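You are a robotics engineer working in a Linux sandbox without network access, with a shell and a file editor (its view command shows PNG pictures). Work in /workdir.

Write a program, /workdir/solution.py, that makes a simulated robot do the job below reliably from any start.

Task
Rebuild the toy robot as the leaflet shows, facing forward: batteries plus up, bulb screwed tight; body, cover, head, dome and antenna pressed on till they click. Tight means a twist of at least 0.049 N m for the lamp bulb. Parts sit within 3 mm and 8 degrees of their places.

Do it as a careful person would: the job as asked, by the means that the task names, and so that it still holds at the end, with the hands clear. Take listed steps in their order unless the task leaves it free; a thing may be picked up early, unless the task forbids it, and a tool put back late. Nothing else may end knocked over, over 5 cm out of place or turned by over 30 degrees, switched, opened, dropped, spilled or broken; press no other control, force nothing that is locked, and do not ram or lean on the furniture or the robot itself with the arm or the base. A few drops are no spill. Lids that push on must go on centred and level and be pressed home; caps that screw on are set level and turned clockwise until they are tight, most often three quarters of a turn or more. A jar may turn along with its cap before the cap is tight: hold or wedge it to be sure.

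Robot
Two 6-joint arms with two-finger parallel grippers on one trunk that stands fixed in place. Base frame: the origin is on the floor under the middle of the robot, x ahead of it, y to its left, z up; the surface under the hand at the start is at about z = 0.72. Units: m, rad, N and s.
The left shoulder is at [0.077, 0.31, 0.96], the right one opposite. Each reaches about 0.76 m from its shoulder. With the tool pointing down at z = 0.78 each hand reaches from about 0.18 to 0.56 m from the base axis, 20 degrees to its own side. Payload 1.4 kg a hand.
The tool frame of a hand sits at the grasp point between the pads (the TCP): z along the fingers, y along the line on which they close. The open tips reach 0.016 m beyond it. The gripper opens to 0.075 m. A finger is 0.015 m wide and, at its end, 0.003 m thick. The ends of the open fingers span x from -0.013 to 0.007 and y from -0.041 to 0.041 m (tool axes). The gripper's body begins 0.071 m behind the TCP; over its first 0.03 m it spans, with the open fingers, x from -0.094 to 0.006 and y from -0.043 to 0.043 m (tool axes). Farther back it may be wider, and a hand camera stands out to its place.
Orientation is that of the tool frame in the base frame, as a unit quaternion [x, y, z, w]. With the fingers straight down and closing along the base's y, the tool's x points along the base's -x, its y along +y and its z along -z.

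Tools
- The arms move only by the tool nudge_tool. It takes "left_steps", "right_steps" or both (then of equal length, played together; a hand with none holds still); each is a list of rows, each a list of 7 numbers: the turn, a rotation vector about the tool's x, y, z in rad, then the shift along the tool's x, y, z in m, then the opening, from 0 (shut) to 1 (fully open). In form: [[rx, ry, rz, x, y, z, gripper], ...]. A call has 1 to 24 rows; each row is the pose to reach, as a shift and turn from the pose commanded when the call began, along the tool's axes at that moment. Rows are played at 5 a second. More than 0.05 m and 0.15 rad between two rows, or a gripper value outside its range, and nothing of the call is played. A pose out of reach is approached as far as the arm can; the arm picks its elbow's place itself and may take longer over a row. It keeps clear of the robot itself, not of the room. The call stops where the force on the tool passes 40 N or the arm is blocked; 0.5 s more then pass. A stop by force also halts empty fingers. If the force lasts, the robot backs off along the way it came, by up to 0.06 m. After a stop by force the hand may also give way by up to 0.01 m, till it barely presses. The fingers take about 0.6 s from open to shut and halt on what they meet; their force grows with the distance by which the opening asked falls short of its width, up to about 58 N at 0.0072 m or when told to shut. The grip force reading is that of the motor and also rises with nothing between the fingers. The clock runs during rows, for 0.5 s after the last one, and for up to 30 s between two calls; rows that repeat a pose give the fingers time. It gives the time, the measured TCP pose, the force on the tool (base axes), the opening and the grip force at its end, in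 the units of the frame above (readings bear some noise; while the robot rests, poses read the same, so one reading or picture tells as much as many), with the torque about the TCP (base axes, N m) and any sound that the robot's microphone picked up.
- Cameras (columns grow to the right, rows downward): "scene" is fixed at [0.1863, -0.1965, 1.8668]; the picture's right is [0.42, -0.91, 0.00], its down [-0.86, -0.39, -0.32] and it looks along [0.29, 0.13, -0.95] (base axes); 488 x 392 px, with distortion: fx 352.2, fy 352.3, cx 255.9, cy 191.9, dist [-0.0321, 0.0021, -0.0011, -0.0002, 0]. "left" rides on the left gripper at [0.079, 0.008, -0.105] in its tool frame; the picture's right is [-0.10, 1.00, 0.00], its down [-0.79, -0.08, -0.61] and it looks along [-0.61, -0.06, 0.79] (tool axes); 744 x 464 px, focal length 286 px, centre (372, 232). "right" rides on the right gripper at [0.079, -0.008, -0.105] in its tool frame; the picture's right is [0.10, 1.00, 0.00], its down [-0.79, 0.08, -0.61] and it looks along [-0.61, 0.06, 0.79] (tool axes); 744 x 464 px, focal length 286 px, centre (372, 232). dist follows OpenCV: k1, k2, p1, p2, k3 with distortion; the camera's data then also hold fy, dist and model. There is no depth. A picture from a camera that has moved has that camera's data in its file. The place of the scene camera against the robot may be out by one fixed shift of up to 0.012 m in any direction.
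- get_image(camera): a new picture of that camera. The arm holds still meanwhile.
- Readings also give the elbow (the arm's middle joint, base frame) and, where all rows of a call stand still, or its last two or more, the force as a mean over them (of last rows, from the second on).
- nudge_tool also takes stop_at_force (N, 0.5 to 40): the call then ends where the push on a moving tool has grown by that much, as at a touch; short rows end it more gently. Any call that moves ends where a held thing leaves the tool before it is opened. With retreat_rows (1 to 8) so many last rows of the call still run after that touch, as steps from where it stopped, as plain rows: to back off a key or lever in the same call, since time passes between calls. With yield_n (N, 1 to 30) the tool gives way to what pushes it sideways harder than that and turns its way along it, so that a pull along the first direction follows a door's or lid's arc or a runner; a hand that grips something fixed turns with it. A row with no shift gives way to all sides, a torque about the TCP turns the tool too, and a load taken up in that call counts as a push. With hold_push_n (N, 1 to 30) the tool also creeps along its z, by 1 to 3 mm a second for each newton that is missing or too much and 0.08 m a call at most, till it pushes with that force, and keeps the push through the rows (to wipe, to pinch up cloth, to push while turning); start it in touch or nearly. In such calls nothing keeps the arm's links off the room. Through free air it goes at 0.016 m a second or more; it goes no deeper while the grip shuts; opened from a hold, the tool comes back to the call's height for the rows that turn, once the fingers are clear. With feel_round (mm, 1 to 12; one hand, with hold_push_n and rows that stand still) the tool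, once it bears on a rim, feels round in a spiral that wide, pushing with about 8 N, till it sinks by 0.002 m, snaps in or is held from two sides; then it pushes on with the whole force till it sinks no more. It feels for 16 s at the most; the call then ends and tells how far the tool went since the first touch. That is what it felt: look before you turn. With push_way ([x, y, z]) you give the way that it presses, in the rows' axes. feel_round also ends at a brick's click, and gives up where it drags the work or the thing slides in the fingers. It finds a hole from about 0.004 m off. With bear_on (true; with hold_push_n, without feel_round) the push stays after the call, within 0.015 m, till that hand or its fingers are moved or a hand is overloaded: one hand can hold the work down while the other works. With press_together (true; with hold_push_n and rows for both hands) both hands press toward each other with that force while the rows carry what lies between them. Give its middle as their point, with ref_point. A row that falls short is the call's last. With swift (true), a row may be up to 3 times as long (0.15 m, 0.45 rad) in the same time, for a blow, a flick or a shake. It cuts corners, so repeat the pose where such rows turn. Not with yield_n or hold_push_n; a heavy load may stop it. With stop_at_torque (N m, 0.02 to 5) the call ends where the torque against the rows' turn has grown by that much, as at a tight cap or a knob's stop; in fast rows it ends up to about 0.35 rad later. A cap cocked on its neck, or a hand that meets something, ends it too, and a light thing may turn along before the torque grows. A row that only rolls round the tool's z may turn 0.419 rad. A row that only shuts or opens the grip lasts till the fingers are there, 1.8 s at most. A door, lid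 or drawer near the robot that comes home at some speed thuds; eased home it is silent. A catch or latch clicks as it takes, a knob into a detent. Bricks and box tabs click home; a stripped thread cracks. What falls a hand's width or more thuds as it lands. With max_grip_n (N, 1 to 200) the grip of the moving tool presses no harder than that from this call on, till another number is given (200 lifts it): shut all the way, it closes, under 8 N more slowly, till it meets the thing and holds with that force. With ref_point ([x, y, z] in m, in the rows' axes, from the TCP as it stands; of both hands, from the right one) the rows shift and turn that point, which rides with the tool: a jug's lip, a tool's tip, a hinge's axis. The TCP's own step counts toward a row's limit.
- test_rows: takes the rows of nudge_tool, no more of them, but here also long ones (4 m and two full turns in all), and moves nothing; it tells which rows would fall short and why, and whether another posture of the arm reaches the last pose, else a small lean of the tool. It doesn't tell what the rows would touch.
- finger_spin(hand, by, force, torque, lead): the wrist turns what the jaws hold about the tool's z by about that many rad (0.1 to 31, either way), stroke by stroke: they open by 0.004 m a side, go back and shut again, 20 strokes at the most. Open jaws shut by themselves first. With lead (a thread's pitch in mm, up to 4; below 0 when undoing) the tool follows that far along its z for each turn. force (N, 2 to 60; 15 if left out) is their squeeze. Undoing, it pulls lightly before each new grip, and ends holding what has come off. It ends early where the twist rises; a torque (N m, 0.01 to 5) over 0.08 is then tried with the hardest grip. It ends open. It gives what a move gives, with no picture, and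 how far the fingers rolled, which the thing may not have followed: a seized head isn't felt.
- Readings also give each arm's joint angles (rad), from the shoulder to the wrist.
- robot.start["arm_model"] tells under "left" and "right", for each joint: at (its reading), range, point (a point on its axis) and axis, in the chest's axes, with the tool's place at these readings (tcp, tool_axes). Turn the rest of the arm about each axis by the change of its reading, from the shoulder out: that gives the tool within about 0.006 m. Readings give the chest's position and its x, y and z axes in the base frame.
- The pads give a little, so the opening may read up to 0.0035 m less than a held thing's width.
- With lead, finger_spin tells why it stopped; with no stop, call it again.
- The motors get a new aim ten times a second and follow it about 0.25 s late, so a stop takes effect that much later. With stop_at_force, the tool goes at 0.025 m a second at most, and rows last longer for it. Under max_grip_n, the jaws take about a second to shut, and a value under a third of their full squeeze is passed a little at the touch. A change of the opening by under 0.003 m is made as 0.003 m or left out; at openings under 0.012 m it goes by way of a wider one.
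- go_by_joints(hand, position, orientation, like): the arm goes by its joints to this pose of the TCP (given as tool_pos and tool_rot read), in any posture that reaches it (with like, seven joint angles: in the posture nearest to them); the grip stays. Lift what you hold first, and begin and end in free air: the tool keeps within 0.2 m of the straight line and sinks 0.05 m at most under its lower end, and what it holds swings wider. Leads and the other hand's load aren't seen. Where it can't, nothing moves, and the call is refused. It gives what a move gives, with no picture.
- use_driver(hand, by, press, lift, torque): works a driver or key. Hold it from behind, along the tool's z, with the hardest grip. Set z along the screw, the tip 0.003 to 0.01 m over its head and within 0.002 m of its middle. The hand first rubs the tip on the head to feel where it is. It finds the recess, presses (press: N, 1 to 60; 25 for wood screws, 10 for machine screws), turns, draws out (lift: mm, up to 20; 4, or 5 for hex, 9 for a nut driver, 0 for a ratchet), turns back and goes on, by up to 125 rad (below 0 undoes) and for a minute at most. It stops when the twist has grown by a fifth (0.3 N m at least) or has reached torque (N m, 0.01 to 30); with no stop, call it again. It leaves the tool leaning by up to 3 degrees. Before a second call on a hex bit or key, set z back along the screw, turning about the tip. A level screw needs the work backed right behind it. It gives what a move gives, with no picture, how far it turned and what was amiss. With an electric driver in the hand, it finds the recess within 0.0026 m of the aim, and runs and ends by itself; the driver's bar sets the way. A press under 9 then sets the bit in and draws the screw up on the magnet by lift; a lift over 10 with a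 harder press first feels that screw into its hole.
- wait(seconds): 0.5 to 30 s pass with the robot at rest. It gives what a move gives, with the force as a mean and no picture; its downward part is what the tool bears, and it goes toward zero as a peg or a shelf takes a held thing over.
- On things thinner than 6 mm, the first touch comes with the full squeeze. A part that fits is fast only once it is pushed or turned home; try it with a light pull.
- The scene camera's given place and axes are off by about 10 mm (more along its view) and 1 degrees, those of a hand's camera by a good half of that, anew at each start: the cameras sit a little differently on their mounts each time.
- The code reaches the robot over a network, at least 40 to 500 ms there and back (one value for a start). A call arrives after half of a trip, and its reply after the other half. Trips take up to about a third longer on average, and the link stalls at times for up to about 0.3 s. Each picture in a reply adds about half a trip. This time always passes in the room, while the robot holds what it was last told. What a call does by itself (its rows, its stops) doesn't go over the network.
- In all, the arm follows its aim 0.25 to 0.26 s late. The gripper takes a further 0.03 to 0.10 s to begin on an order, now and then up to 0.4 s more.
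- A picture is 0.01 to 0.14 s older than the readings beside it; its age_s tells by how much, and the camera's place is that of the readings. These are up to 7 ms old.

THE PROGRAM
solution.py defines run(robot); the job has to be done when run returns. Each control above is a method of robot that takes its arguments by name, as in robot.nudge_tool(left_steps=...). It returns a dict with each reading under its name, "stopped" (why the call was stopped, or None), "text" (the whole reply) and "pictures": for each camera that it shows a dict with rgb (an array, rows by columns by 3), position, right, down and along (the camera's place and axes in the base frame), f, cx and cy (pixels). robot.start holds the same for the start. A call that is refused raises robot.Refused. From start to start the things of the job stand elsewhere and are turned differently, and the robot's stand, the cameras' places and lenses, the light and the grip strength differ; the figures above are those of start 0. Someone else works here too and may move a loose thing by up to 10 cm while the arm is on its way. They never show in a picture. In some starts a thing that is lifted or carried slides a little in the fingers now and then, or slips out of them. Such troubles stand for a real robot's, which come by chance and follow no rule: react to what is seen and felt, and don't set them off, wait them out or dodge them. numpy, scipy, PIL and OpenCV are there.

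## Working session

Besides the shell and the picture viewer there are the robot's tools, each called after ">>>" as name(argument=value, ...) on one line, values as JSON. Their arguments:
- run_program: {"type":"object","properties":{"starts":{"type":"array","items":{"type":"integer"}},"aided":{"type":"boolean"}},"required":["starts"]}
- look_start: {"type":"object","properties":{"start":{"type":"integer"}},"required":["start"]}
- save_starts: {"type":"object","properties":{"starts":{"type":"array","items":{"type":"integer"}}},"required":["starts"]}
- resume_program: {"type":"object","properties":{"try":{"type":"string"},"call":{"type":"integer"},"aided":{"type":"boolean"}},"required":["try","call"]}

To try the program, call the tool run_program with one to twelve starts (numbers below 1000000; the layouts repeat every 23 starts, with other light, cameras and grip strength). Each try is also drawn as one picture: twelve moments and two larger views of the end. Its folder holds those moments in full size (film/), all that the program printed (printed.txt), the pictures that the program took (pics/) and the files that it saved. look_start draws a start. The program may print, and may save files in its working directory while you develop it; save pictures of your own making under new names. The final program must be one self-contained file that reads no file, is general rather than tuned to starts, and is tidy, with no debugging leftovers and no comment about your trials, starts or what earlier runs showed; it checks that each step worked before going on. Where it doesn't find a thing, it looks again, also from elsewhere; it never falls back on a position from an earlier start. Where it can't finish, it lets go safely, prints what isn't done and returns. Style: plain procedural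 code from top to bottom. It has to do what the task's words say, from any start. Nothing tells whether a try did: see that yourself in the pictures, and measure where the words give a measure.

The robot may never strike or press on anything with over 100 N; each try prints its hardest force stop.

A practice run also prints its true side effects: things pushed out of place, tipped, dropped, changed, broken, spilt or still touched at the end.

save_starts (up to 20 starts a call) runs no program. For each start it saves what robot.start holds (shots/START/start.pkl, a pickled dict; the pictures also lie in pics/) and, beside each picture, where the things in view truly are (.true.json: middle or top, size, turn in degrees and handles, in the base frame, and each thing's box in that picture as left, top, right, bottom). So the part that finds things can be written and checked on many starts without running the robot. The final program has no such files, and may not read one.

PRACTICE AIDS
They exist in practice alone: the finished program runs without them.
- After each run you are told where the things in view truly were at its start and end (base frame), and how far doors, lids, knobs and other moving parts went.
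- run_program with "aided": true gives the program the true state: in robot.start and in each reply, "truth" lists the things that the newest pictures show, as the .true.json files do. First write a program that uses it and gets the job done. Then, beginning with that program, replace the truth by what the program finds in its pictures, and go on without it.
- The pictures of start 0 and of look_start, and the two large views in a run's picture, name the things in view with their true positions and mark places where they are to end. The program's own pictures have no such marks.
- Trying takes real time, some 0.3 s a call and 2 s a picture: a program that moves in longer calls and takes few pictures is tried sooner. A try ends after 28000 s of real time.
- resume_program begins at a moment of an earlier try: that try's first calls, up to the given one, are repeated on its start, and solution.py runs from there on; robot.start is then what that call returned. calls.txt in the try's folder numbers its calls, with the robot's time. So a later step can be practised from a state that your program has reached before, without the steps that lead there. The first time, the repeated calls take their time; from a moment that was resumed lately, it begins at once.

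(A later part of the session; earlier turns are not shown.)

View /workdir/tmp/m.png

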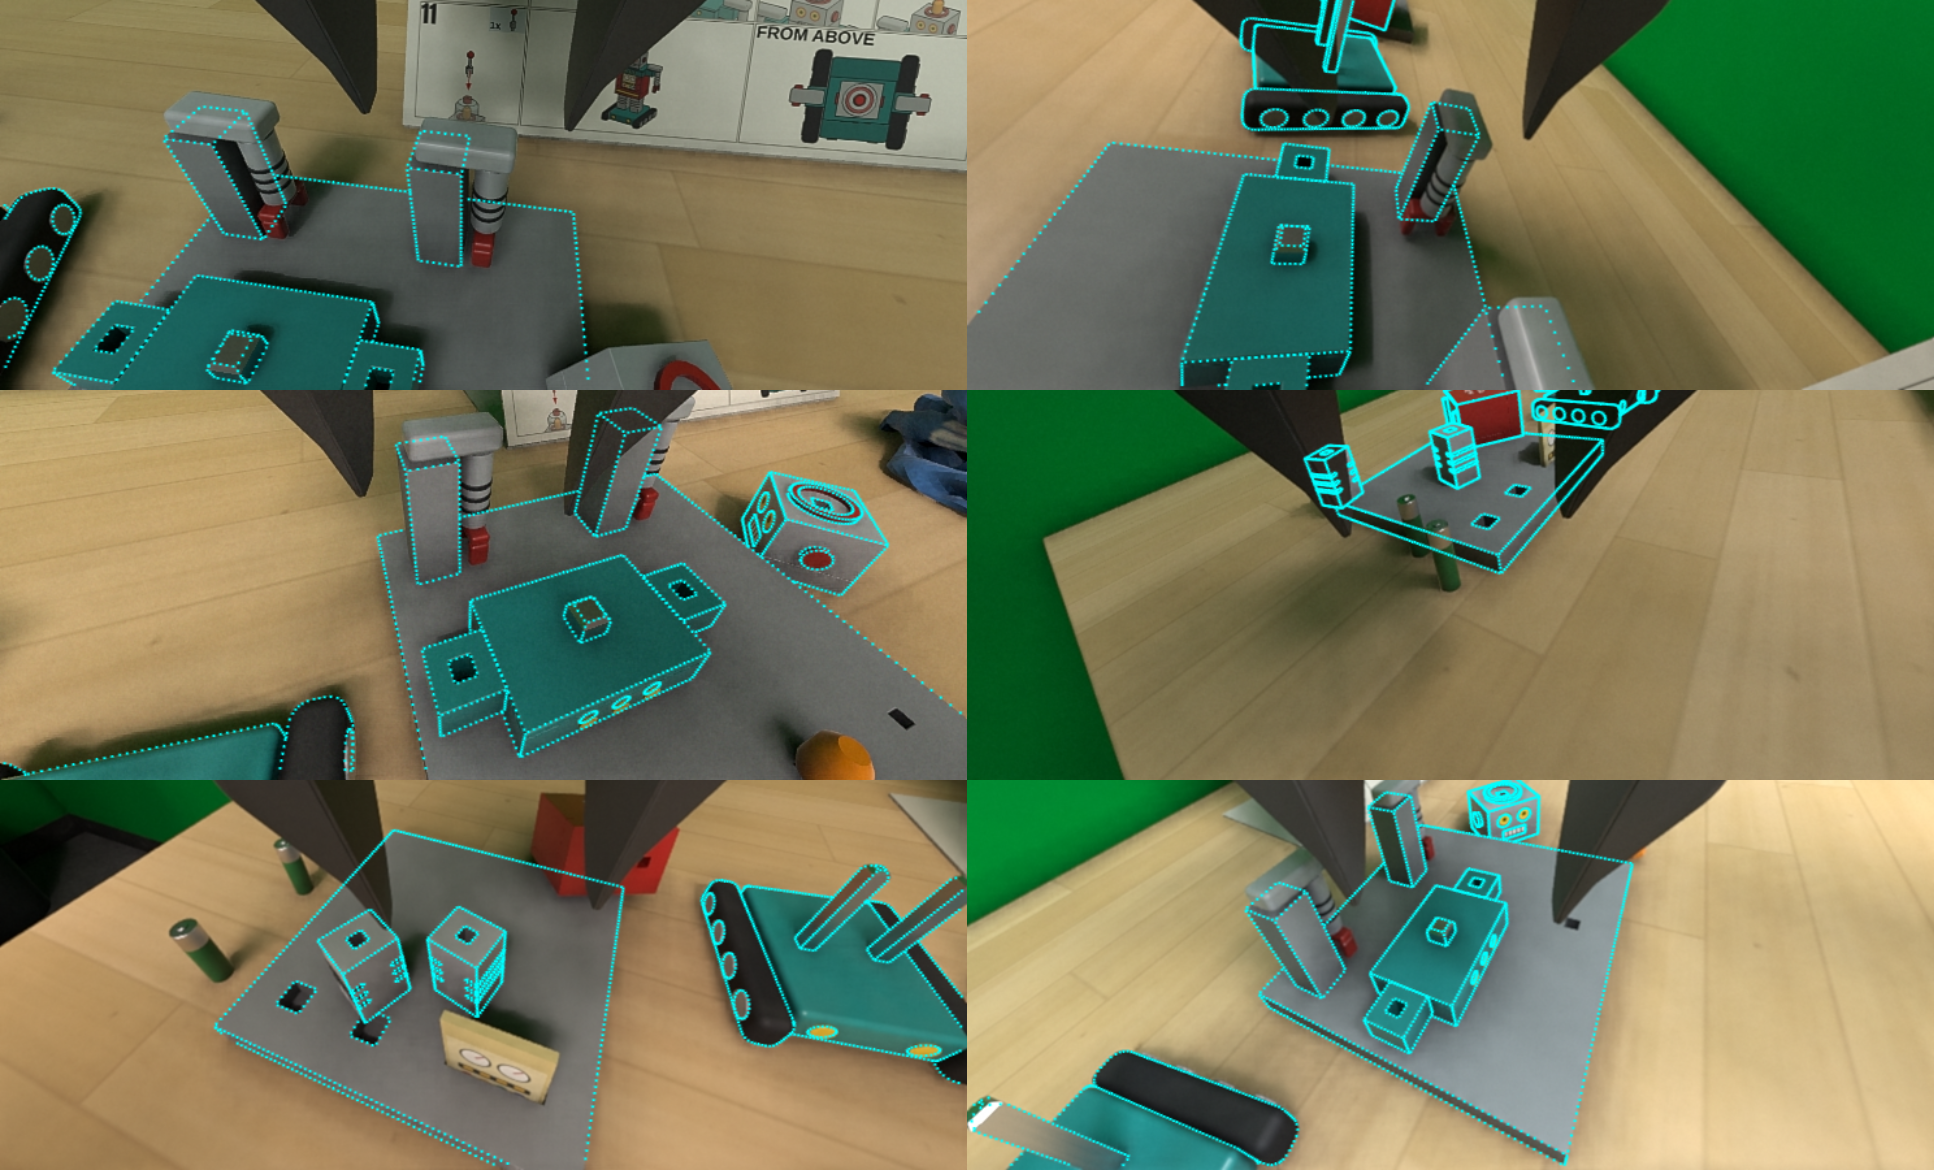

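```bash
cd /workdir && ls -la . dev tmp runs && wc -l dev/*.py
```

```text
.:
total 40
drwxr-xr-x  8 agent agent 4096 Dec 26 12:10 .
drwxr-xr-x 22 root  root  4096 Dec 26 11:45 ..
drwxr-xr-x  3 agent agent 4096 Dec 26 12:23 dev
drwxr-xr-x  2 agent agent 4096 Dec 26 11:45 pics
drwxr-xr-x 13 agent agent 4096 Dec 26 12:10 runs
drwxr-xr-x 25 agent agent 4096 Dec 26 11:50 shots
-rw-r--r--  1 agent agent 2279 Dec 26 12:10 solution.py
drwxr-xr-x  3 agent agent 4096 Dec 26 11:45 start0
drwxr-xr-x  2 agent agent 4096 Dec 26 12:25 tmp

dev:
total 64
drwxr-xr-x 3 agent agent  4096 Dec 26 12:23 .
drwxr-xr-x 8 agent agent  4096 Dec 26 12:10 ..
drwxr-xr-x 2 agent agent  4096 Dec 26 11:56 __pycache__
-rw-r--r-- 1 agent agent  2475 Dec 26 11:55 ex.py
-rw-r--r-- 1 agent agent  3207 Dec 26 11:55 kin.py
-rw-r--r-- 1 agent agent  3633 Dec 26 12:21 meas.py
-rw-r--r-- 1 agent agent   493 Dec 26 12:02 mont.py
-rw-r--r-- 1 agent agent  4399 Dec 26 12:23 pm.py
-rw-r--r-- 1 agent agent 12425 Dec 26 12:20 see.py
-rw-r--r-- 1 agent agent  6240 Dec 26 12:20 shape.py
-rw-r--r-- 1 agent agent  1023 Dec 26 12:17 shots.py

runs:
total 52
drwxr-xr-x 13 agent agent 4096 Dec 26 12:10 .
drwxr-xr-x  8 agent agent 4096 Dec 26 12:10 ..
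drwxr-xr-x  3 agent agent 4096 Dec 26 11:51 003_start9
drwxr-xr-x  4 agent agent 4096 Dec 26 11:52 004_start9
drwxr-xr-x  4 agent agent 4096 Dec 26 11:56 005_start9
drwxr-xr-x  4 agent agent 4096 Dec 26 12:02 006_start9
drwxr-xr-x  4 agent agent 4096 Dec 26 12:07 007_start1
drwxr-xr-x  4 agent agent 4096 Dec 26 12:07 007_start2
drwxr-xr-x  4 agent agent 4096 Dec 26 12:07 007_start3
drwxr-xr-x  4 agent agent 4096 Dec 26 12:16 008_start0
drwxr-xr-x  4 agent agent 4096 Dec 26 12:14 008_start1
drwxr-xr-x  4 agent agent 4096 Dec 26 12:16 008_start10
drwxr-xr-x  4 agent agent 4096 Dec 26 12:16 008_start3

tmp:
total 11568
drwxr-xr-x 2 agent agent    4096 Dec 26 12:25 .
drwxr-xr-x 8 agent agent    4096 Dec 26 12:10 ..
-rw-r--r-- 1 agent agent 3502123 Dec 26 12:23 a.png
-rw-r--r-- 1 agent agent   17442 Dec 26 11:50 all.txt
-rw-r--r-- 1 agent agent 4764943 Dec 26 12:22 b.png
-rw-r--r-- 1 agent agent  949218 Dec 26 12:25 cal.pkl
-rw-r--r-- 1 agent agent    2518 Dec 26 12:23 cal.py
-rw-r--r-- 1 agent agent    1069 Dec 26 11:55 k.py
-rw-r--r-- 1 agent agent 2578068 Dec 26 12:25 m.png
-rw-r--r-- 1 agent agent     279 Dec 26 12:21 t.py
   50 dev/ex.py
  103 dev/kin.py
   73 dev/meas.py
    8 dev/mont.py
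   60 dev/pm.py
  265 dev/see.py
  132 dev/shape.py
   23 dev/shots.py
  714 total
```

```bash
cd /workdir && cat dev/kin.py dev/ex.py dev/shape.py
```

```text
import numpy as np
from scipy.spatial.transform import Rotation as Rot

SIDE = {'left': 1.0, 'right': -1.0}
Q_LOW = np.array([-2.4, -1.536, 0.035, -1.536, -1.536, -2.059])
Q_HIGH = np.array([2.4, 2.059, 3.054, 1.536, 1.536, 2.059])
UPPER, FORE, FORE_BEND, WRIST = 0.264, np.hypot(0.245, 0.06), np.arctan2(0.06, 0.245), 0.074
TCP_OFF = np.array([0.044, 0.0, 0.1663])
DOWN = np.diag([-1.0, 1.0, -1.0])


def rot(v):
    return Rot.from_rotvec(v).as_matrix()


def rx(a):
    c, s = np.cos(a), np.sin(a)
    return np.array([[1, 0, 0], [0, c, -s], [0, s, c]])


def ry(a):
    c, s = np.cos(a), np.sin(a)
    return np.array([[c, 0, s], [0, 1, 0], [-s, 0, c]])


def rz(a):
    c, s = np.cos(a), np.sin(a)
    return np.array([[c, -s, 0], [s, c, 0], [0, 0, 1]])


def pose(R=None, p=(0, 0, 0)):
    T = np.eye(4)
    if R is not None:
        T[:3, :3] = R
    T[:3, 3] = p
    return T


def inv(T):
    return pose(T[:3, :3].T, -T[:3, :3].T @ T[:3, 3])


def apply(T, P):
    return np.asarray(P) @ T[:3, :3].T + T[:3, 3]


def rotvec(R):
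    return Rot.from_matrix(R[:3, :3]).as_rotvec()


def angle(R):
    return float(np.arccos(np.clip((np.trace(R[:3, :3]) - 1) / 2, -1, 1)))


def unit(v):
    v = np.asarray(v, float)
    return v / (np.linalg.norm(v) + 1e-12)


def joints_of(hand, reading):
    a = reading[hand + '_joint angles']
    s = -SIDE[hand]
    return np.array([s * a[0], a[1], a[3], a[4], s * (a[5] - np.pi / 2), s * a[6]])


def chain(hand, q):
    R1 = rz(q[0])
    shoulder = np.array([0.06, 0.3 * SIDE[hand], 0.96]) + R1 @ [0.02, 0, 0]
    elbow = shoulder + R1 @ ry(q[1]) @ [0, 0, UPPER]
    wrist = elbow + R1 @ ry(q[1] + q[2] - np.pi / 2) @ [0.245, 0, 0.06]
    R4 = R1 @ ry(q[1] + q[2] + q[3] - np.pi)
    centre = wrist + R4 @ [0, 0, -WRIST]
    R = R4 @ rx(-q[4]) @ rz(-q[5]) @ DOWN
    return np.array([shoulder, elbow, wrist, centre]), pose(R, centre + R @ TCP_OFF)


def fk(hand, q):
    return chain(hand, q)[1]


def ik(hand, T):
    """Joint angles for tool poses (..., 4, 4) and how far (rad) they keep from the ends; below 0: out of reach."""
    R = T[..., :3, :3]
    c = T[..., :3, 3] - R @ TCP_OFF - [0.06, 0.3 * SIDE[hand], 0.96]
    q1 = np.arctan2(c[..., 1], c[..., 0])
    co, si = np.cos(q1), np.sin(q1)
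    z, y = R[..., :, 2], R[..., :, 1]
    zr, zs = z[..., 0] * co + z[..., 1] * si, z[..., 1] * co - z[..., 0] * si
    yr, ys = y[..., 0] * co + y[..., 1] * si, y[..., 1] * co - y[..., 0] * si
    q5 = -np.arcsin(np.clip(zs, -1, 1))
    pitch = np.arctan2(-zr, -z[..., 2])
    cp, sp = np.cos(pitch), np.sin(pitch)
    q6 = np.arctan2(yr * cp - y[..., 2] * sp, ys * np.cos(q5) - (yr * sp + y[..., 2] * cp) * np.sin(q5))
    r = np.hypot(c[..., 0], c[..., 1]) - 0.02 + WRIST * sp
    h = c[..., 2] + WRIST * cp
    d = np.hypot(r, h)
    cb = (d * d - UPPER ** 2 - FORE ** 2) / (2 * UPPER * FORE)
    bend = np.arccos(np.clip(cb, -1, 1))
    q2 = np.arctan2(r, h) - np.arctan2(FORE * np.sin(bend), UPPER + FORE * np.cos(bend))
    q3 = bend + FORE_BEND
    q = np.stack([q1, q2, q3, pitch + np.pi - q2 - q3, q5, q6], -1)
    room = np.minimum(q - Q_LOW, Q_HIGH - q).min(-1)
    return q, np.minimum(room, np.where(cb < 1, bend - 0.25, -0.25 - 5 * (cb - 1)))
"""exploration helpers"""
import sys, pickle, time
sys.path.insert(0,'/workdir/dev')
from kin import *
np.set_printoptions(precision=4,suppress=True,linewidth=170)
S={}
CAM={'left':pose(np.array([[-0.0975,0.9952,0],[-0.7879,-0.0771,-0.611],[-0.6081,-0.0597,0.7917]]).T,[0.0797,0.008,-0.1053]),
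     'right':pose(np.array([[0.0975,0.9952,0],[-0.7879,0.0771,-0.611],[-0.6081,0.0597,0.7917]]).T,[0.0797,-0.008,-0.1053])}
def meas(h,r=None):
    r=r or S['r']
    return pose(Rot.from_quat(r[h+'_tool_rot']).as_matrix(),r[h+'_tool_pos'])
def begin(robot):
    S.update(robot=robot,r=robot.start,cmd={h:meas(h,robot.start) for h in SIDE},grip={h:1.0 for h in SIDE},log=[],shots=[])
def send(h,poses,grips=None,**kw):
    C=S['cmd'][h];rows=[]
    for i,T in enumerate(poses):
        D=inv(C)@T
        rows.append([*map(float,rotvec(D)),*map(float,D[:3,3]),float(S['grip'][h] if grips is None else grips[i])])
    r=S['robot'].nudge_tool(**{h+'_steps':rows},**kw)
    S['r']=r;S['cmd'][h]=poses[-1];S['grip'][h]=rows[-1][6]
    S['log'].append(dict(h=h,cmd=poses[-1],r={k:v for k,v in r.items() if k!='pictures'},kw=kw))
    if r['stopped']: print('STOPPED',r['stopped'])
    return r
def path(h,T,step=0.04,turn=0.12,joint=True):
    C=S['cmd'][h]
    q0,_=ik(h,C);q1,m=ik(h,T)
    assert m>0,m
    n=1
    while True:
        if joint: P=[C]+[fk(h,q0+(q1-q0)*i/n) for i in range(1,n)]+[T]
        else: P=[pose(C[:3,:3]@rot(rotvec(inv(C)@T)*i/n),C[:3,3]+(T[:3,3]-C[:3,3])*i/n) for i in range(n+1)]
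        if all(np.linalg.norm(a[:3,3]-b[:3,3])<step and angle(inv(a)@b)<turn for a,b in zip(P,P[1:])): return P[1:]
        n+=1
def move(h,T,joint=True,step=0.04,turn=0.12,**kw):
    P=path(h,T,step,turn,joint)
    for i in range(0,len(P),24): r=send(h,P[i:i+24],**kw)
    return r
def grip(h,g,**kw): return send(h,[S['cmd'][h]],[g],**kw)
def shot(cam,tag=''):
    r=S['robot'].get_image(camera=cam)
    S['shots'].append(dict(cam=cam,tag=tag,pic=r['pictures'][cam],r={k:v for k,v in S['r'].items() if k!='pictures'},truth=r.get('truth')))
    return r
def save():
    pickle.dump(dict(log=S['log'],shots=S['shots']),open('data.pkl','wb'))
def err(h):
    M=meas(h);C=S['cmd'][h]
    return np.round((M[:3,3]-C[:3,3])*1000,1),np.round((joints_of(h,S['r'])-ik(h,C)[0])*1000)
def lean(az,tilt,roll=0):
    """tool z leans by tilt (deg) toward azimuth az (deg); roll about own z"""
    return rz(np.radians(az))@ry(-np.radians(tilt))@rz(-np.radians(az))@rz(np.radians(roll))@DOWN
import itertools
import numpy as np
from scipy.spatial import ConvexHull
from kin import *

MM = 0.001


def block(x, y, z, colour, round_by=0.0, taper=(0, 0), **more):
    """A box given by its spans in mm, with rounded edges or with a bevel (width, height) at the top."""
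    lo, hi = np.sort([x, y, z], 1).T.astype(float)
    signs = np.array(list(itertools.product((-1, 1), repeat=3)))
    points = (lo + hi) / 2 + signs * ((hi - lo) / 2 - round_by)
    if round_by:
        ways = np.array([unit(w) for w in itertools.product((0, 1, 2.5), repeat=3) if max(w) == 2.5])
        points = (points[:, None] + round_by * signs[:, None] * ways).reshape(-1, 3)
    if taper[0]:
        top = signs[:, 2] * np.sign(taper[1]) > 0
        points = np.vstack([points[~top], points[top] - [0, 0, taper[1]], points[top] - signs[top] * [taper[0], taper[0], 0]])
    return dict(points=points * MM, colour=colour, smooth=bool(round_by), **more)


def lathe(profile, colour, at=(0, 0, 0), axis=2, **more):
    """A turned solid from (radius, height) pairs in mm."""
    n = 32 if max(r for r, _ in profile) > 10 else 20
    a = np.arange(n) * 2 * np.pi / n
    points = np.vstack([np.c_[r * np.cos(a), r * np.sin(a), np.full(n, h)] for r, h in profile]) * [1 + 3.3 / n ** 2, 1 + 3.3 / n ** 2, 1]
    return dict(points=(np.roll(points, axis + 1, 1) + at) * MM, colour=colour, smooth=False, **more)


def rod(radius, h0, h1, colour, **more):
    return lathe([(radius, h0), (radius, h1)], colour, **more)


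def mark(axis, side, at, size, colour):
    """Paint or a hole's mouth on a face: a rectangle (two sizes) or a disc (a radius), in mm."""
    across = [i for i in range(3) if i != axis]
    if np.ndim(size):
        flat = np.array([(-1, -1), (1, -1), (1, 1), (-1, 1)]) * np.array(size) / 2
    else:
        a = np.arange(20) * np.pi / 10
        flat = size * np.c_[np.cos(a), np.sin(a)]
    outline = np.tile(np.array(at, float), (len(flat), 1))
    outline[:, across] += flat
    return dict(outline=outline * MM, normal=np.eye(3)[axis] * side, colour=colour)


def along_edge(a, b, step):
    n = max(1, int(round(np.linalg.norm(b - a) / step)))
    return a + (b - a) * ((np.arange(n) + 0.5) / n)[:, None], np.linalg.norm(b - a) / n


def hull_of(item):
    hull = ConvexHull(item['points'])
    _, first, face = np.unique(np.round(hull.equations * [1, 1, 1, 20], 4) + 0.0, axis=0, return_index=True, return_inverse=True)
    return hull, hull.equations[first], face.ravel()


def build(items, step=2.0, grain=3.0):
    """Edge points, surface points and hiding solids of a part."""
    step, grain = step * MM, grain * MM
    rng = np.random.default_rng(0)
    edges, skin, solids = [], [], []
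    for item in items:
        tint, trust = COLOURS.index(item['colour']), item.get('trust', 1.0)
        if 'outline' in item:
            ring, n = item['outline'], item['normal']
            for a, b in zip(ring, np.roll(ring, -1, 0)):
                P, length = along_edge(a, b, step)
                edges += [[*p, *unit(b - a), *n, *n, 1, trust * length / step, 0] for p in P]
            continue
        hull, planes, face = hull_of(item)
        V, clear = hull.points, item.get('clear', 0)
        if not clear and not item.get('hollow'):
            middle = V.mean(0)
            solids.append((planes, middle, np.linalg.norm(V - middle, axis=1).max()))
        for i, corners in enumerate(hull.simplices):
            n1 = planes[face[i], :3]
            for k, j in enumerate(hull.neighbors[i]):
                n2 = planes[face[j], :3]
                if j > i and n1 @ n2 < 0.9995:
                    a, b = V[np.delete(corners, k)]
                    P, length = along_edge(a, b, step)
                    sharp = n1 @ n2 < 0.75 and not item['smooth']
                    edges += [[*p, *unit(b - a), *n1, *n2, sharp, trust * length / step, clear] for p in P]
            a, b, c = V[corners]
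            count = int(np.linalg.norm(np.cross(b - a, c - a)) / 2 / grain ** 2 + rng.random())
            skin += [[*p, *n1, tint] for p in rng.dirichlet([1, 1, 1], count) @ V[corners]]
    edges, skin = np.array(edges, float), np.array(skin)
    for item in items:
        if 'outline' in item:
            ring = item['outline']
            side = np.cross(np.roll(ring, -1, 0) - ring, item['normal'])
            side *= np.sign(side[0] @ (ring.mean(0) - ring[0]))
            on = (np.abs((skin[:, :3] - ring[0]) @ item['normal']) < 0.6 * MM) & (skin[:, 3:6] @ item['normal'] > 0.9)
            on &= (skin[:, :3] @ side.T > (ring * side).sum(1)).all(1)
            skin[on, 6] = COLOURS.index(item['colour'])
    edges = edges[~buried(solids, edges[:, :3], 0.15 * MM)]
    skin = skin[~buried(solids, skin[:, :3] + 0.4 * MM * skin[:, 3:6], 0.0)]
    corners = np.vstack([item['points'] for item in items if 'points' in item])
    corners = corners[ConvexHull(corners).vertices]
    middle = (corners.min(0) + corners.max(0)) / 2
    return dict(edges=edges, skin=skin[rng.permutation(len(skin))], solids=solids, corners=corners, middle=middle,
                radius=np.linalg.norm(corners - middle, axis=1).max())


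def buried(solids, P, depth):
    inside = np.zeros(len(P), bool)
    for planes, _, _ in solids:
        inside |= (P @ planes[:, :3].T + planes[:, 3]).max(1) < -depth
    return inside


def hidden(solids, eye, P, grow=0.0):
    """Which points lie behind the solids as seen from the eye, all in the solids' frame."""
    ray = P - eye
    far = np.linalg.norm(ray, axis=1)
    ray = ray / far[:, None]
    out = np.zeros(len(P), bool)
    for planes, middle, radius in solids:
        to = middle - eye
        t = ray @ to
        near = np.flatnonzero((to @ to - t * t < (radius + grow) ** 2) & (t - radius < far) & ~out)
        if len(near):
            slope = ray[near] @ planes[:, :3].T
            t = -(planes[:, :3] @ eye + planes[:, 3] + 0.12 * MM - grow) / np.where(np.abs(slope) < 1e-9, 1e-9, slope)
            enter = np.where(slope < 0, t, 0).max(1)
            out[near] = enter < np.minimum(np.where(slope >= 0, t, 9).min(1), far[near] - 0.3 * MM)
    return out


COLOURS = ['any', 'grey', 'dark', 'red', 'teal', 'orange', 'yellow', 'green', 'cream', 'steel', 'glass', 'wood', 'foam']
```

```bash
cd /workdir && cat dev/see.py dev/pm.py
```

```text
import cv2
import numpy as np
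from kin import *
from shape import *

WOOD_TINT = np.array([0.19, -0.42])


def chroma(rgb):
    L = np.log(rgb + 6.0)
    return L[..., 0] - L[..., 1], L[..., 2] - L[..., 1]


def ramp(x, zero, one):
    return np.clip((x - zero) / (one - zero), 0, 1)


def wood_balance(rgb):
    """The gains that give the table top its usual tint and brightness, or None if too little of it shows."""
    px = cv2.blur(rgb, (5, 5))[::5, ::5].reshape(-1, 3).astype(np.float32)
    u, v = chroma(px)
    wood = px[(u > 0.04) & (u < 0.42) & (v < -0.2) & (v > -0.8) & (px[:, 1] > 50)]
    if len(wood) < 0.08 * len(px):
        return None
    wood = wood[wood[:, 1] > np.percentile(wood[:, 1], 40)]
    gain = np.exp(WOOD_TINT - np.median(chroma(wood), 1))
    return np.array([gain[0], 1, gain[1]]) * 145 / np.median(wood[:, 1])


def colour_maps(image):
    u, v = chroma(image)
    light = image.max(2)
    neutral = ramp(u, 0.2, 0.1) * ramp(v - 0.55 * np.minimum(u, 0), -0.27, -0.14) * ramp(u, -0.9, -0.6) * ramp(v, 0.4, 0.25)
    wood = ramp(v - 0.55 * np.minimum(u, 0), -0.17, -0.3) * ramp(u, 0.55, 0.4) * ramp(v, -1.3, -0.9)
    maps = dict(
        any=np.full_like(u, 0.5), wood=wood,
        grey=neutral * ramp(light, 25, 55), foam=neutral * ramp(light, 15, 35),
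        dark=ramp(light, 85, 55) * ramp(np.abs(u), 0.9, 0.5),
        red=ramp(u, 0.4, 0.7) * ramp(v, -0.85, -0.5),
        teal=ramp(u, -0.45, -0.8) * ramp(v, -0.6, -0.35),
        orange=ramp(u, 0.3, 0.45) * ramp(v, -0.7, -1.0),
        yellow=ramp(u, 0.5, 0.35) * ramp(u, -0.3, -0.1) * ramp(v, -0.65, -0.9),
        green=ramp(u, -0.2, -0.45) * ramp(v, -0.25, -0.45),
        cream=ramp(u, 0.17, 0.09) * ramp(u, -0.4, -0.2) * ramp(v, -0.2, -0.35),
        steel=0.5 + 0.3 * neutral,
        glass=ramp(u, 0.14, 0.04) * ramp(v - 0.55 * np.minimum(u, 0), -0.36, -0.22))
    return np.stack([maps[c] for c in COLOURS]).astype(np.float32)


def make_view(pic, gain):
    image = pic['rgb'].astype(np.float32) * np.float32(gain)
    soft = cv2.GaussianBlur(image, (0, 0), 0.6)
    level = np.sqrt(cv2.GaussianBlur(soft, (0, 0), 2.0).clip(0) / 110 + 0.12)
    gx, gy = (cv2.Scharr(soft, -1, *d, scale=1 / 32) / level for d in ((1, 0), (0, 1)))
    R = Rot.from_matrix(np.array([pic['right'], pic['down'], pic['along']]).T).as_matrix()
    floor = max(1.6, 2.2 * float(np.percentile(np.linalg.norm(gx[::3, ::3], axis=2), 35)))
    return dict(rgb=pic['rgb'], gx=gx, gy=gy, floor=floor, colours=colour_maps(soft), f=pic['f'],
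                centre=np.array([pic['cx'], pic['cy']]) - 0.5, size=np.array(image.shape[1::-1]), read=pose(R, pic['position']), screens=[])


def project(view, P):
    return view['centre'] + view['f'] * P[..., :2] / np.maximum(P[..., 2:], 0.01)


def in_sight(view, model, T, P, others):
    """Which points of a model (at T in the camera's frame) are in the picture and not hidden."""
    Q = apply(T, P)
    uv = project(view, Q)
    ok = (Q[:, 2] > 0.02) & (uv > 3).all(1) & (uv < view['size'] - 4).all(1)
    for solids, U, grow in [(model['solids'], T, 0.0)] + [(m['solids'], U, g) for m, U, g in list(others) + view['screens']]:
        back = inv(U)
        ok[ok] = ~hidden(solids, back[:3, 3], apply(back, Q[ok]), grow)
    return ok


def outline(view, model, T, others=()):
    """The edge points that show: places in the model, normals in the picture and weights."""
    E = model['edges']
    eye = inv(T)[:3, 3]
    ray = eye - E[:, :3]
    ray /= np.linalg.norm(ray, axis=1)[:, None]
    a, b = (ray * E[:, 6:9]).sum(1), (ray * E[:, 9:12]).sum(1)
    rim = a * b < 0
    sharp = E[:, 12] > 0
    keep = np.where(sharp, (np.maximum(a, b) > 0.12) & ((a + b > 0.3) | rim) | (E[:, 14] > 0), rim)
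    E, ray, rim, sharp = E[keep], ray[keep], rim[keep], sharp[keep]
    ok = in_sight(view, model, T, E[:, :3], others)
    E, ray, rim, sharp = E[ok], ray[ok], rim[ok], sharp[ok]
    Q = apply(T, E[:, :3])
    across = np.cross(E[:, 3:6], ray)
    out = E[:, 6:9] + E[:, 9:12]
    normal = np.where(sharp[:, None], across, out - ray * (out * ray).sum(1)[:, None]) @ T[:3, :3].T
    normal = normal[:, :2] / (np.linalg.norm(normal[:, :2], axis=1)[:, None] + 1e-9)
    return E[:, :3], normal, E[:, 13] * np.linalg.norm(across, axis=1) * np.minimum(1, 0.16 / Q[:, 2])


def edge_strength(view, gn, gt):
    g = np.maximum(np.sqrt(np.maximum((gn * gn).sum(-1) - 2 * (gt * gt).sum(-1), 0)) - 0.7 * view['floor'], 0)
    return g / (g + 2.0 * view['floor'])


def scan(view, uv, normal, reach):
    """The strongest picture edges along each normal: offsets in pixels and strengths."""
    s = np.arange(-reach, reach + 0.1, 0.5)
    tangent = normal[:, ::-1] * [1, -1]
    gx = gy = 0
    for shift in (-1.2, 0, 1.2):
        at = (uv[:, None] + shift * tangent[:, None] + s[:, None] * normal[:, None]).astype(np.float32)
        gx = gx + cv2.remap(view['gx'], at, None, cv2.INTER_CUBIC) / 3
        gy = gy + cv2.remap(view['gy'], at, None, cv2.INTER_CUBIC) / 3
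    n = normal[:, None, None].astype(np.float32)
    gn, gt = gx * n[..., 0] + gy * n[..., 1], gx * n[..., 1] - gy * n[..., 0]
    g = np.linalg.norm(gn, axis=2)
    left, mid, right = g[:, :-2], g[:, 1:-1], g[:, 2:]
    strength = edge_strength(view, gn, gt)[:, 1:-1] * ((mid > left) & (mid >= right))
    strength *= np.minimum(1, 2.5 * mid / (cv2.dilate(g, np.ones((1, 11), np.uint8))[:, 1:-1] + 1e-6)) ** 2
    offset = s[1:-1] + 0.25 * (left - right) / np.minimum(left - 2 * mid + right, -1e-6)
    best = np.argsort(-strength, 1)[:, :4]
    strength = np.take_along_axis(strength, best, 1)
    return np.where(strength > 0, np.take_along_axis(offset, best, 1), 99), strength


def twist(d):
    return pose(rot(d[:3]), d[3:])


def untwist(T):
    return np.r_[rotvec(T), T[:3, 3]]


def adjoint(T):
    R, (x, y, z) = T[:3, :3], T[:3, 3]
    return np.block([[R, np.zeros((3, 3))], [np.array([[0, -z, y], [z, 0, -x], [-y, x, 0]]) @ R, R]])


def chain_pose(poses, links):
    """The product of (key, inverted) links, and how a small move of each link shows at its end."""
    T, slopes = np.eye(4), []
    for key, inverted in reversed(links):
        if inverted:
            T = inv(poses[key]) @ T
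            slopes.append((key, -adjoint(inv(T))))
        else:
            slopes.append((key, adjoint(inv(T))))
            T = poses[key] @ T
    return T, slopes


def adjust(poses, sights, ties, spreads=(4, 2, 1, 0.7)):
    """Moves the poses till the models' edges lie on the pictures' edges.

    A sight is (view, model, links from the camera to the model, further screens); a tie is (links, expected pose, 6 x 6 weight).
    Gives the new poses, each sight's share of edges found, and the covariance by key.
    """
    poses = dict(poses)
    index = {key: slice(6 * i, 6 * i + 6) for i, key in enumerate(poses)}
    n = 6 * len(poses)
    for spread in spreads:
        placed = [chain_pose(poses, links) for _, _, links, _ in sights]
        rows = []
        for (view, model, _, screens), (T, slopes) in zip(sights, placed):
            others = [(m, U, 0.6 * MM) for (v, m, _, _), (U, _) in zip(sights, placed) if v is view and U is not T]
            P, normal, weight = outline(view, model, T, others + list(screens))
            J = np.zeros((len(P), n))
            if len(P) < 4:
                rows.append((J[:0], np.zeros((0, 4)), np.zeros((0, 4)), weight[:0]))
                continue
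            Q = apply(T, P)
            pull = view['f'] / Q[:, 2:] * np.c_[normal, -(normal * Q[:, :2]).sum(1) / Q[:, 2]] @ T[:3, :3]
            for key, slope in slopes:
                J[:, index[key]] += np.c_[np.cross(P, pull), pull] @ slope
            rows.append((J, *scan(view, project(view, Q), normal, 2.5 * spread + 1.5), weight))
        J, offset, strength, weight = (np.concatenate(c) for c in zip(*rows))
        H0, b0 = np.eye(n) * 1e-3, np.zeros(n)
        for links, expected, W in ties:
            T, slopes = chain_pose(poses, links)
            A = np.zeros((6, n))
            for key, slope in slopes:
                A[:, index[key]] += slope
            A = W @ A
            H0 += A.T @ A
            b0 += A.T @ W @ untwist(inv(T) @ expected)
        d = np.zeros(n)
        for sigma in np.array([1, 1, 0.85, 0.7, 0.7]) * spread:
            miss = offset - (J @ d)[:, None]
            like = strength * np.exp(-0.5 * (miss / sigma) ** 2)
            total = like.sum(1) + 1e-9
            w = weight * total / (total + 0.15) * 0.5 / sigma ** 2
            H = H0 + J.T @ (J * w[:, None])
            d = np.linalg.solve(H, b0 + J.T @ (w * (like * offset).sum(1) / total))
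        for key in poses:
            poses[key] = poses[key] @ twist(d[index[key]])
    hit = (np.minimum(1, 2.2 * strength) * np.exp(-0.5 * ((offset - (J @ d)[:, None]) / 0.8) ** 2)).max(1, initial=0) * weight
    ends = np.cumsum([0] + [len(r[3]) for r in rows])
    found = [(hit[a:b].sum() / (weight[a:b].sum() + 2), weight[a:b].sum()) for a, b in zip(ends, ends[1:])]
    C = np.linalg.inv(H)
    return poses, found, {key: C[i, i] for key, i in index.items()}


def firmness(turn, shift):
    return np.diag(1 / np.r_[np.radians(turn) * np.ones(3), np.array(shift) * MM * np.ones(3)])


def skin_points(view, model, T, others=(), most=400):
    K = model['skin']
    ray = inv(T)[:3, 3] - K[:, :3]
    facing = (ray * K[:, 3:6]).sum(1) / np.linalg.norm(ray, axis=1)
    keep = np.flatnonzero((facing > 0.2) & (K[:, 6] > 0))[:most]
    keep = keep[in_sight(view, model, T, K[keep, :3], others)]
    tint = K[keep, 6].astype(int)
    return K[keep, :3], tint, facing[keep] / np.sqrt(np.bincount(tint, minlength=1)[tint] + 4)


def colour_match(view, model, T, others=()):
    P, tint, weight = skin_points(view, model, T, others)
    u, v = np.round(project(view, apply(T, P))).astype(int).T
    return float(view['colours'][tint, v, u] @ weight / (weight.sum() + 0.1))


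def coarse_maps(view):
    """Half-size maps of edges in eight directions and of the colours, widened so that near misses still count."""
    if 'coarse' not in view:
        maps = []
        for a in np.arange(8) * np.pi / 8:
            c, s = np.float32(np.cos(a)), np.float32(np.sin(a))
            m = edge_strength(view, view['gx'] * c + view['gy'] * s, view['gx'] * s - view['gy'] * c)
            m = cv2.GaussianBlur(cv2.dilate(m, np.ones((3, 3), np.uint8)), (0, 0), 1.0)
            maps.append(m - 0.5 * cv2.blur(m, (15, 15)))
        maps += [cv2.GaussianBlur(m, (0, 0), 0.8) for m in view['colours']]
        view['coarse'] = np.pad(np.stack(maps)[:, ::2, ::2], ((0, 0), (PAD, PAD), (PAD, PAD)))
    return view['coarse']


PAD = 40


def slide(view, model, T, reach, others=(), peaks=1):
    """Slides the model over the picture by up to reach pixels; gives the best (score, pose) pairs."""
    P, normal, weight = outline(view, model, T, others)
    K, tint, share = skin_points(view, model, T, others, 160)
    if len(P) < 8:
        return []
    few = slice(None, None, len(P) // 220 + 1)
    P, normal, weight = P[few], normal[few], weight[few]
    layer = np.r_[np.round(np.arctan2(normal[:, 1], normal[:, 0]) * 8 / np.pi).astype(int) % 8, 8 + tint]
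    weight = np.r_[1.3 * weight / (weight.sum() + 3), 0.5 * share / (share.sum() + 0.1)].astype(np.float32)
    r = min(PAD - 1, int(reach / 2))
    u, v = np.round(project(view, apply(T, np.vstack([P, K]))) / 2).astype(int).T + PAD - r
    windows = np.lib.stride_tricks.sliding_window_view(coarse_maps(view), (2 * r + 1,) * 2, (1, 2))
    score = np.tensordot(weight, windows[layer, v, u], 1)
    top = np.argwhere(score >= cv2.dilate(score, np.ones((5, 5), np.uint8)))
    middle = apply(T, model['middle'])
    out = []
    for i, j in top[np.argsort(-score[tuple(top.T)])[:peaks]]:
        move = np.r_[2 * (np.array([j, i]) - r) * middle[2] / view['f'], 0]
        out.append((float(score[i, j]), pose(None, move) @ T))
    return out


def fit(view, model, T, others=(), turn=8, shift=15, spreads=(3, 2, 1.2, 0.8)):
    """Fits one model to one picture; gives its pose in the camera's frame, the shares of edges and colours that agree, and how much shows."""
    mid = pose(None, model['middle'])
    tie = ([('it', False)], T, firmness(turn, shift) @ adjoint(inv(mid)))
    poses, found, _ = adjust({'it': T}, [(view, model, [('it', False)], others)], [tie], spreads)
    return poses['it'], found[0][0], colour_match(view, model, poses['it'], others), found[0][1]
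"""parametric models for measuring"""
from shape import *
P=dict(
 base=dict(hx=40,hy=49.5,h0=6,h1=30,hr=3,tx=59.5,ti=40,ty=58,tz=26.7,tr=7,wy=13.4,wy2=40,wz=14,wr=8,lx=24,lz=17.7,lr=6.2,px=20,pw=4,py=0,tw=2.2,th=3.6),
 leg=dict(hole=8.5,s=8,sw=2.7,sz=25,sd=7),
 body=dict(bx=20,by=0,bw=8.5,h=70,yb=26,yf=-26.3,wx=18,wy=4.3,ww=15.3,tx0=31,tx1=37.5,ty=17.5,tyc=0),
 cover=dict(x=39,y=26,h=20,ey=12,e0=4,e1=20,hx=51,hw=8.4,pw=6,lx=14,lz=11,lr=3.5,tw=1.5,th=2),
 head=dict(x=25,y=22,h=40,ro=16.4,ri=12.6,sock=8.6,er=6.7,ez=21.3,ex=10,eyz=26,eyr=6.5,mw=23,mh=9,mz=10.7),
 arm=dict(x0=-10,x1=30,y=9,z0=64,tr=3.5,ax=21,ar=7.4,a0=18,cw=5,cy=13,c1=16,s0=29,sd=7.3,sw=2.7),
 panel=dict(dx=10,dz=36,dr=8,bz=21,bw=38,bh=7),
 battery=dict(r=7.1,g=34,h=48,nr=2.7),
 bulb=dict(r=7.3,s=8,sr=4,a=12,b=24,rt=4,rb=5.5),
 dome=dict(r=20,h=24,rt=14,ht=30,br=7,ri=17),
 antenna=dict(pr=2,c0=8,c1=19,cr=5.3,sr=1.7,br=6),
 tray=dict(), rack=dict(a=-75,b=30,y=65,w=11,d=11),
)
def items(n,p):
    g=type('G',(),p)
    if n=='base':
        L=[block((-g.hx,g.hx),(-g.hy,g.hy),(g.h0,g.h1),'teal',g.hr)]
        for s in (-1,1):
            L+=[block((s*g.ti,s*g.tx),(-g.ty,g.ty),(0,g.tz),'dark',g.tr),block((s*g.px-g.pw,s*g.px+g.pw),(g.py-g.pw,g.py+g.pw),(g.h1,94),'steel',taper=(g.tw,g.th)),
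                mark(1,-1,(s*g.lx,-g.hy-1,g.lz),g.lr,'yellow')]
            L+=[mark(0,s,(s*60,y,g.wz),g.wr,'grey') for y in (-g.wy2,-g.wy,g.wy,g.wy2)]
        return L
    if n=='leg':
        L=[block((-13,13),(-15,15),(0,50),'grey'),mark(2,1,(0,0,50),(g.hole,g.hole),'any'),mark(2,-1,(0,0,0),(g.hole,g.hole),'any')]
        for s in (-1,1):
            for k in (-1,0,1):
                z=g.sz+k*g.s
                L+=[mark(1,s,(0,15*s,z),(26,g.sw),'dark')]+[mark(0,s,(13*s,t*(15-g.sd/2),z),(g.sd,g.sw),'dark') for t in (-1,1)]
        return L
    if n=='body':
        L=[block((-39,39),(g.yf,g.yb),(0,g.h),'red')]
        for s in (-1,1):
            L+=[mark(2,1,(s*g.wx,g.wy,g.h),(g.ww,g.ww),'red'),block((s*g.tx0,s*g.tx1),(g.tyc-g.ty,g.tyc+g.ty),(g.h,75),'grey',taper=(1.2,2.5)),mark(2,-1,(s*g.bx,g.by,0),(g.bw,g.bw),'any')]
        return L
    if n=='cover':
        L=[block((-g.x,g.x),(-g.y,g.y),(0,g.h),'teal'),block((-g.pw,g.pw),(-g.pw,g.pw),(g.h,30),'steel',taper=(g.tw,g.th))]
        for s in (-1,1): L+=[block((s*g.x,s*63),(-g.ey,g.ey),(g.e0,g.e1),'teal'),mark(2,1,(s*g.hx,0,g.e1),(g.hw,g.hw),'any')]
        return L+[mark(1,-1,(k*g.lx,-g.y-0.5,g.lz),g.lr,'yellow') for k in (-1,0,1)]
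    if n=='head':
        L=[block((-g.x,g.x),(-g.y,g.y),(0,g.h),'grey'),rod(g.ro,g.h,43,'red',hollow=True),mark(2,1,(0,0,43),g.ri,'grey'),mark(2,1,(0,0,g.h),(g.sock,g.sock),'any'),
           mark(1,-1,(0,-g.y,g.mz),(g.mw,g.mh),'any'),mark(2,-1,(0,0,0),(11.5,11.5),'any')]
        for s in (-1,1): L+=[rod(g.er,s*g.x,s*28,'red',at=(0,0,g.ez),axis=0),mark(1,-1,(s*g.ex,-g.y,g.eyz),g.eyr,'yellow')]
        return L
    if n=='arm':
        L=[block((g.x0,g.x1),(-g.y,g.y),(g.z0,76),'grey',g.tr),rod(g.ar,g.a0,g.z0,'grey',at=(g.ax,0,0)),block((g.ax-g.cw,g.ax+g.cw),(-g.cy,g.cy),(0,g.c1),'red',2)]
        return L+[rod(g.ar+.3,g.s0+k*g.sd,g.s0+k*g.sd+g.sw,'dark',at=(g.ax,0,0)) for k in range(3)]
    if n=='panel':
        return [block((-25,25),(-2,2),(0,61),'cream'),mark(1,-1,(0,-2,g.bz),(g.bw,g.bh),'any')]+[mark(1,-1,(s*g.dx,-2,g.dz),g.dr,'grey') for s in (-1,1)]
    if n=='battery': return [rod(g.r,0,g.g,'green'),rod(g.r,g.g,g.h,'steel'),rod(g.nr,g.h,49,'steel')]
    if n=='bulb': return [rod(g.sr,0,g.s,'any'),lathe([(g.rb,g.s),(g.r,g.a),(g.r,g.b),(g.rt,29)],'orange')]
    if n=='dome': return [lathe([(g.r,0),(g.r,g.h),(g.rt,g.ht)],'glass',clear=1),mark(2,-1,(0,0,0),g.ri,'glass'),rod(g.br,g.ht,39,'red')]
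    if n=='antenna':
        a=np.linspace(0.2,np.pi-0.2,9)
        return [rod(g.pr,0,g.c0,'steel'),rod(g.cr,g.c0,g.c1,'steel'),rod(g.sr,g.c1,37,'steel'),lathe(list(zip(g.br*np.sin(a),42-g.br*np.cos(a))),'red')]
    if n=='tray': return [block((-100,100),(-95,95),(0,16),'foam')]+[mark(2,1,(x,-65,16),(16,16),'any') for x in (-70,-20)]
    if n=='rack': return [block((-100,100),(-95,95),(0,16),'foam')]+[block((x-g.w,x+g.w),(g.y-g.d,g.y+g.d),(16,85),'foam') for x in (g.a,g.b)]
TRUE={'track base':'base','robot leg':'leg','robot body':'body','shoulder cover':'cover','robot head':'head','robot arm':'arm','dial panel':'panel','battery':'battery','lamp bulb':'bulb','lamp dome':'dome','antenna':'antenna'}
```

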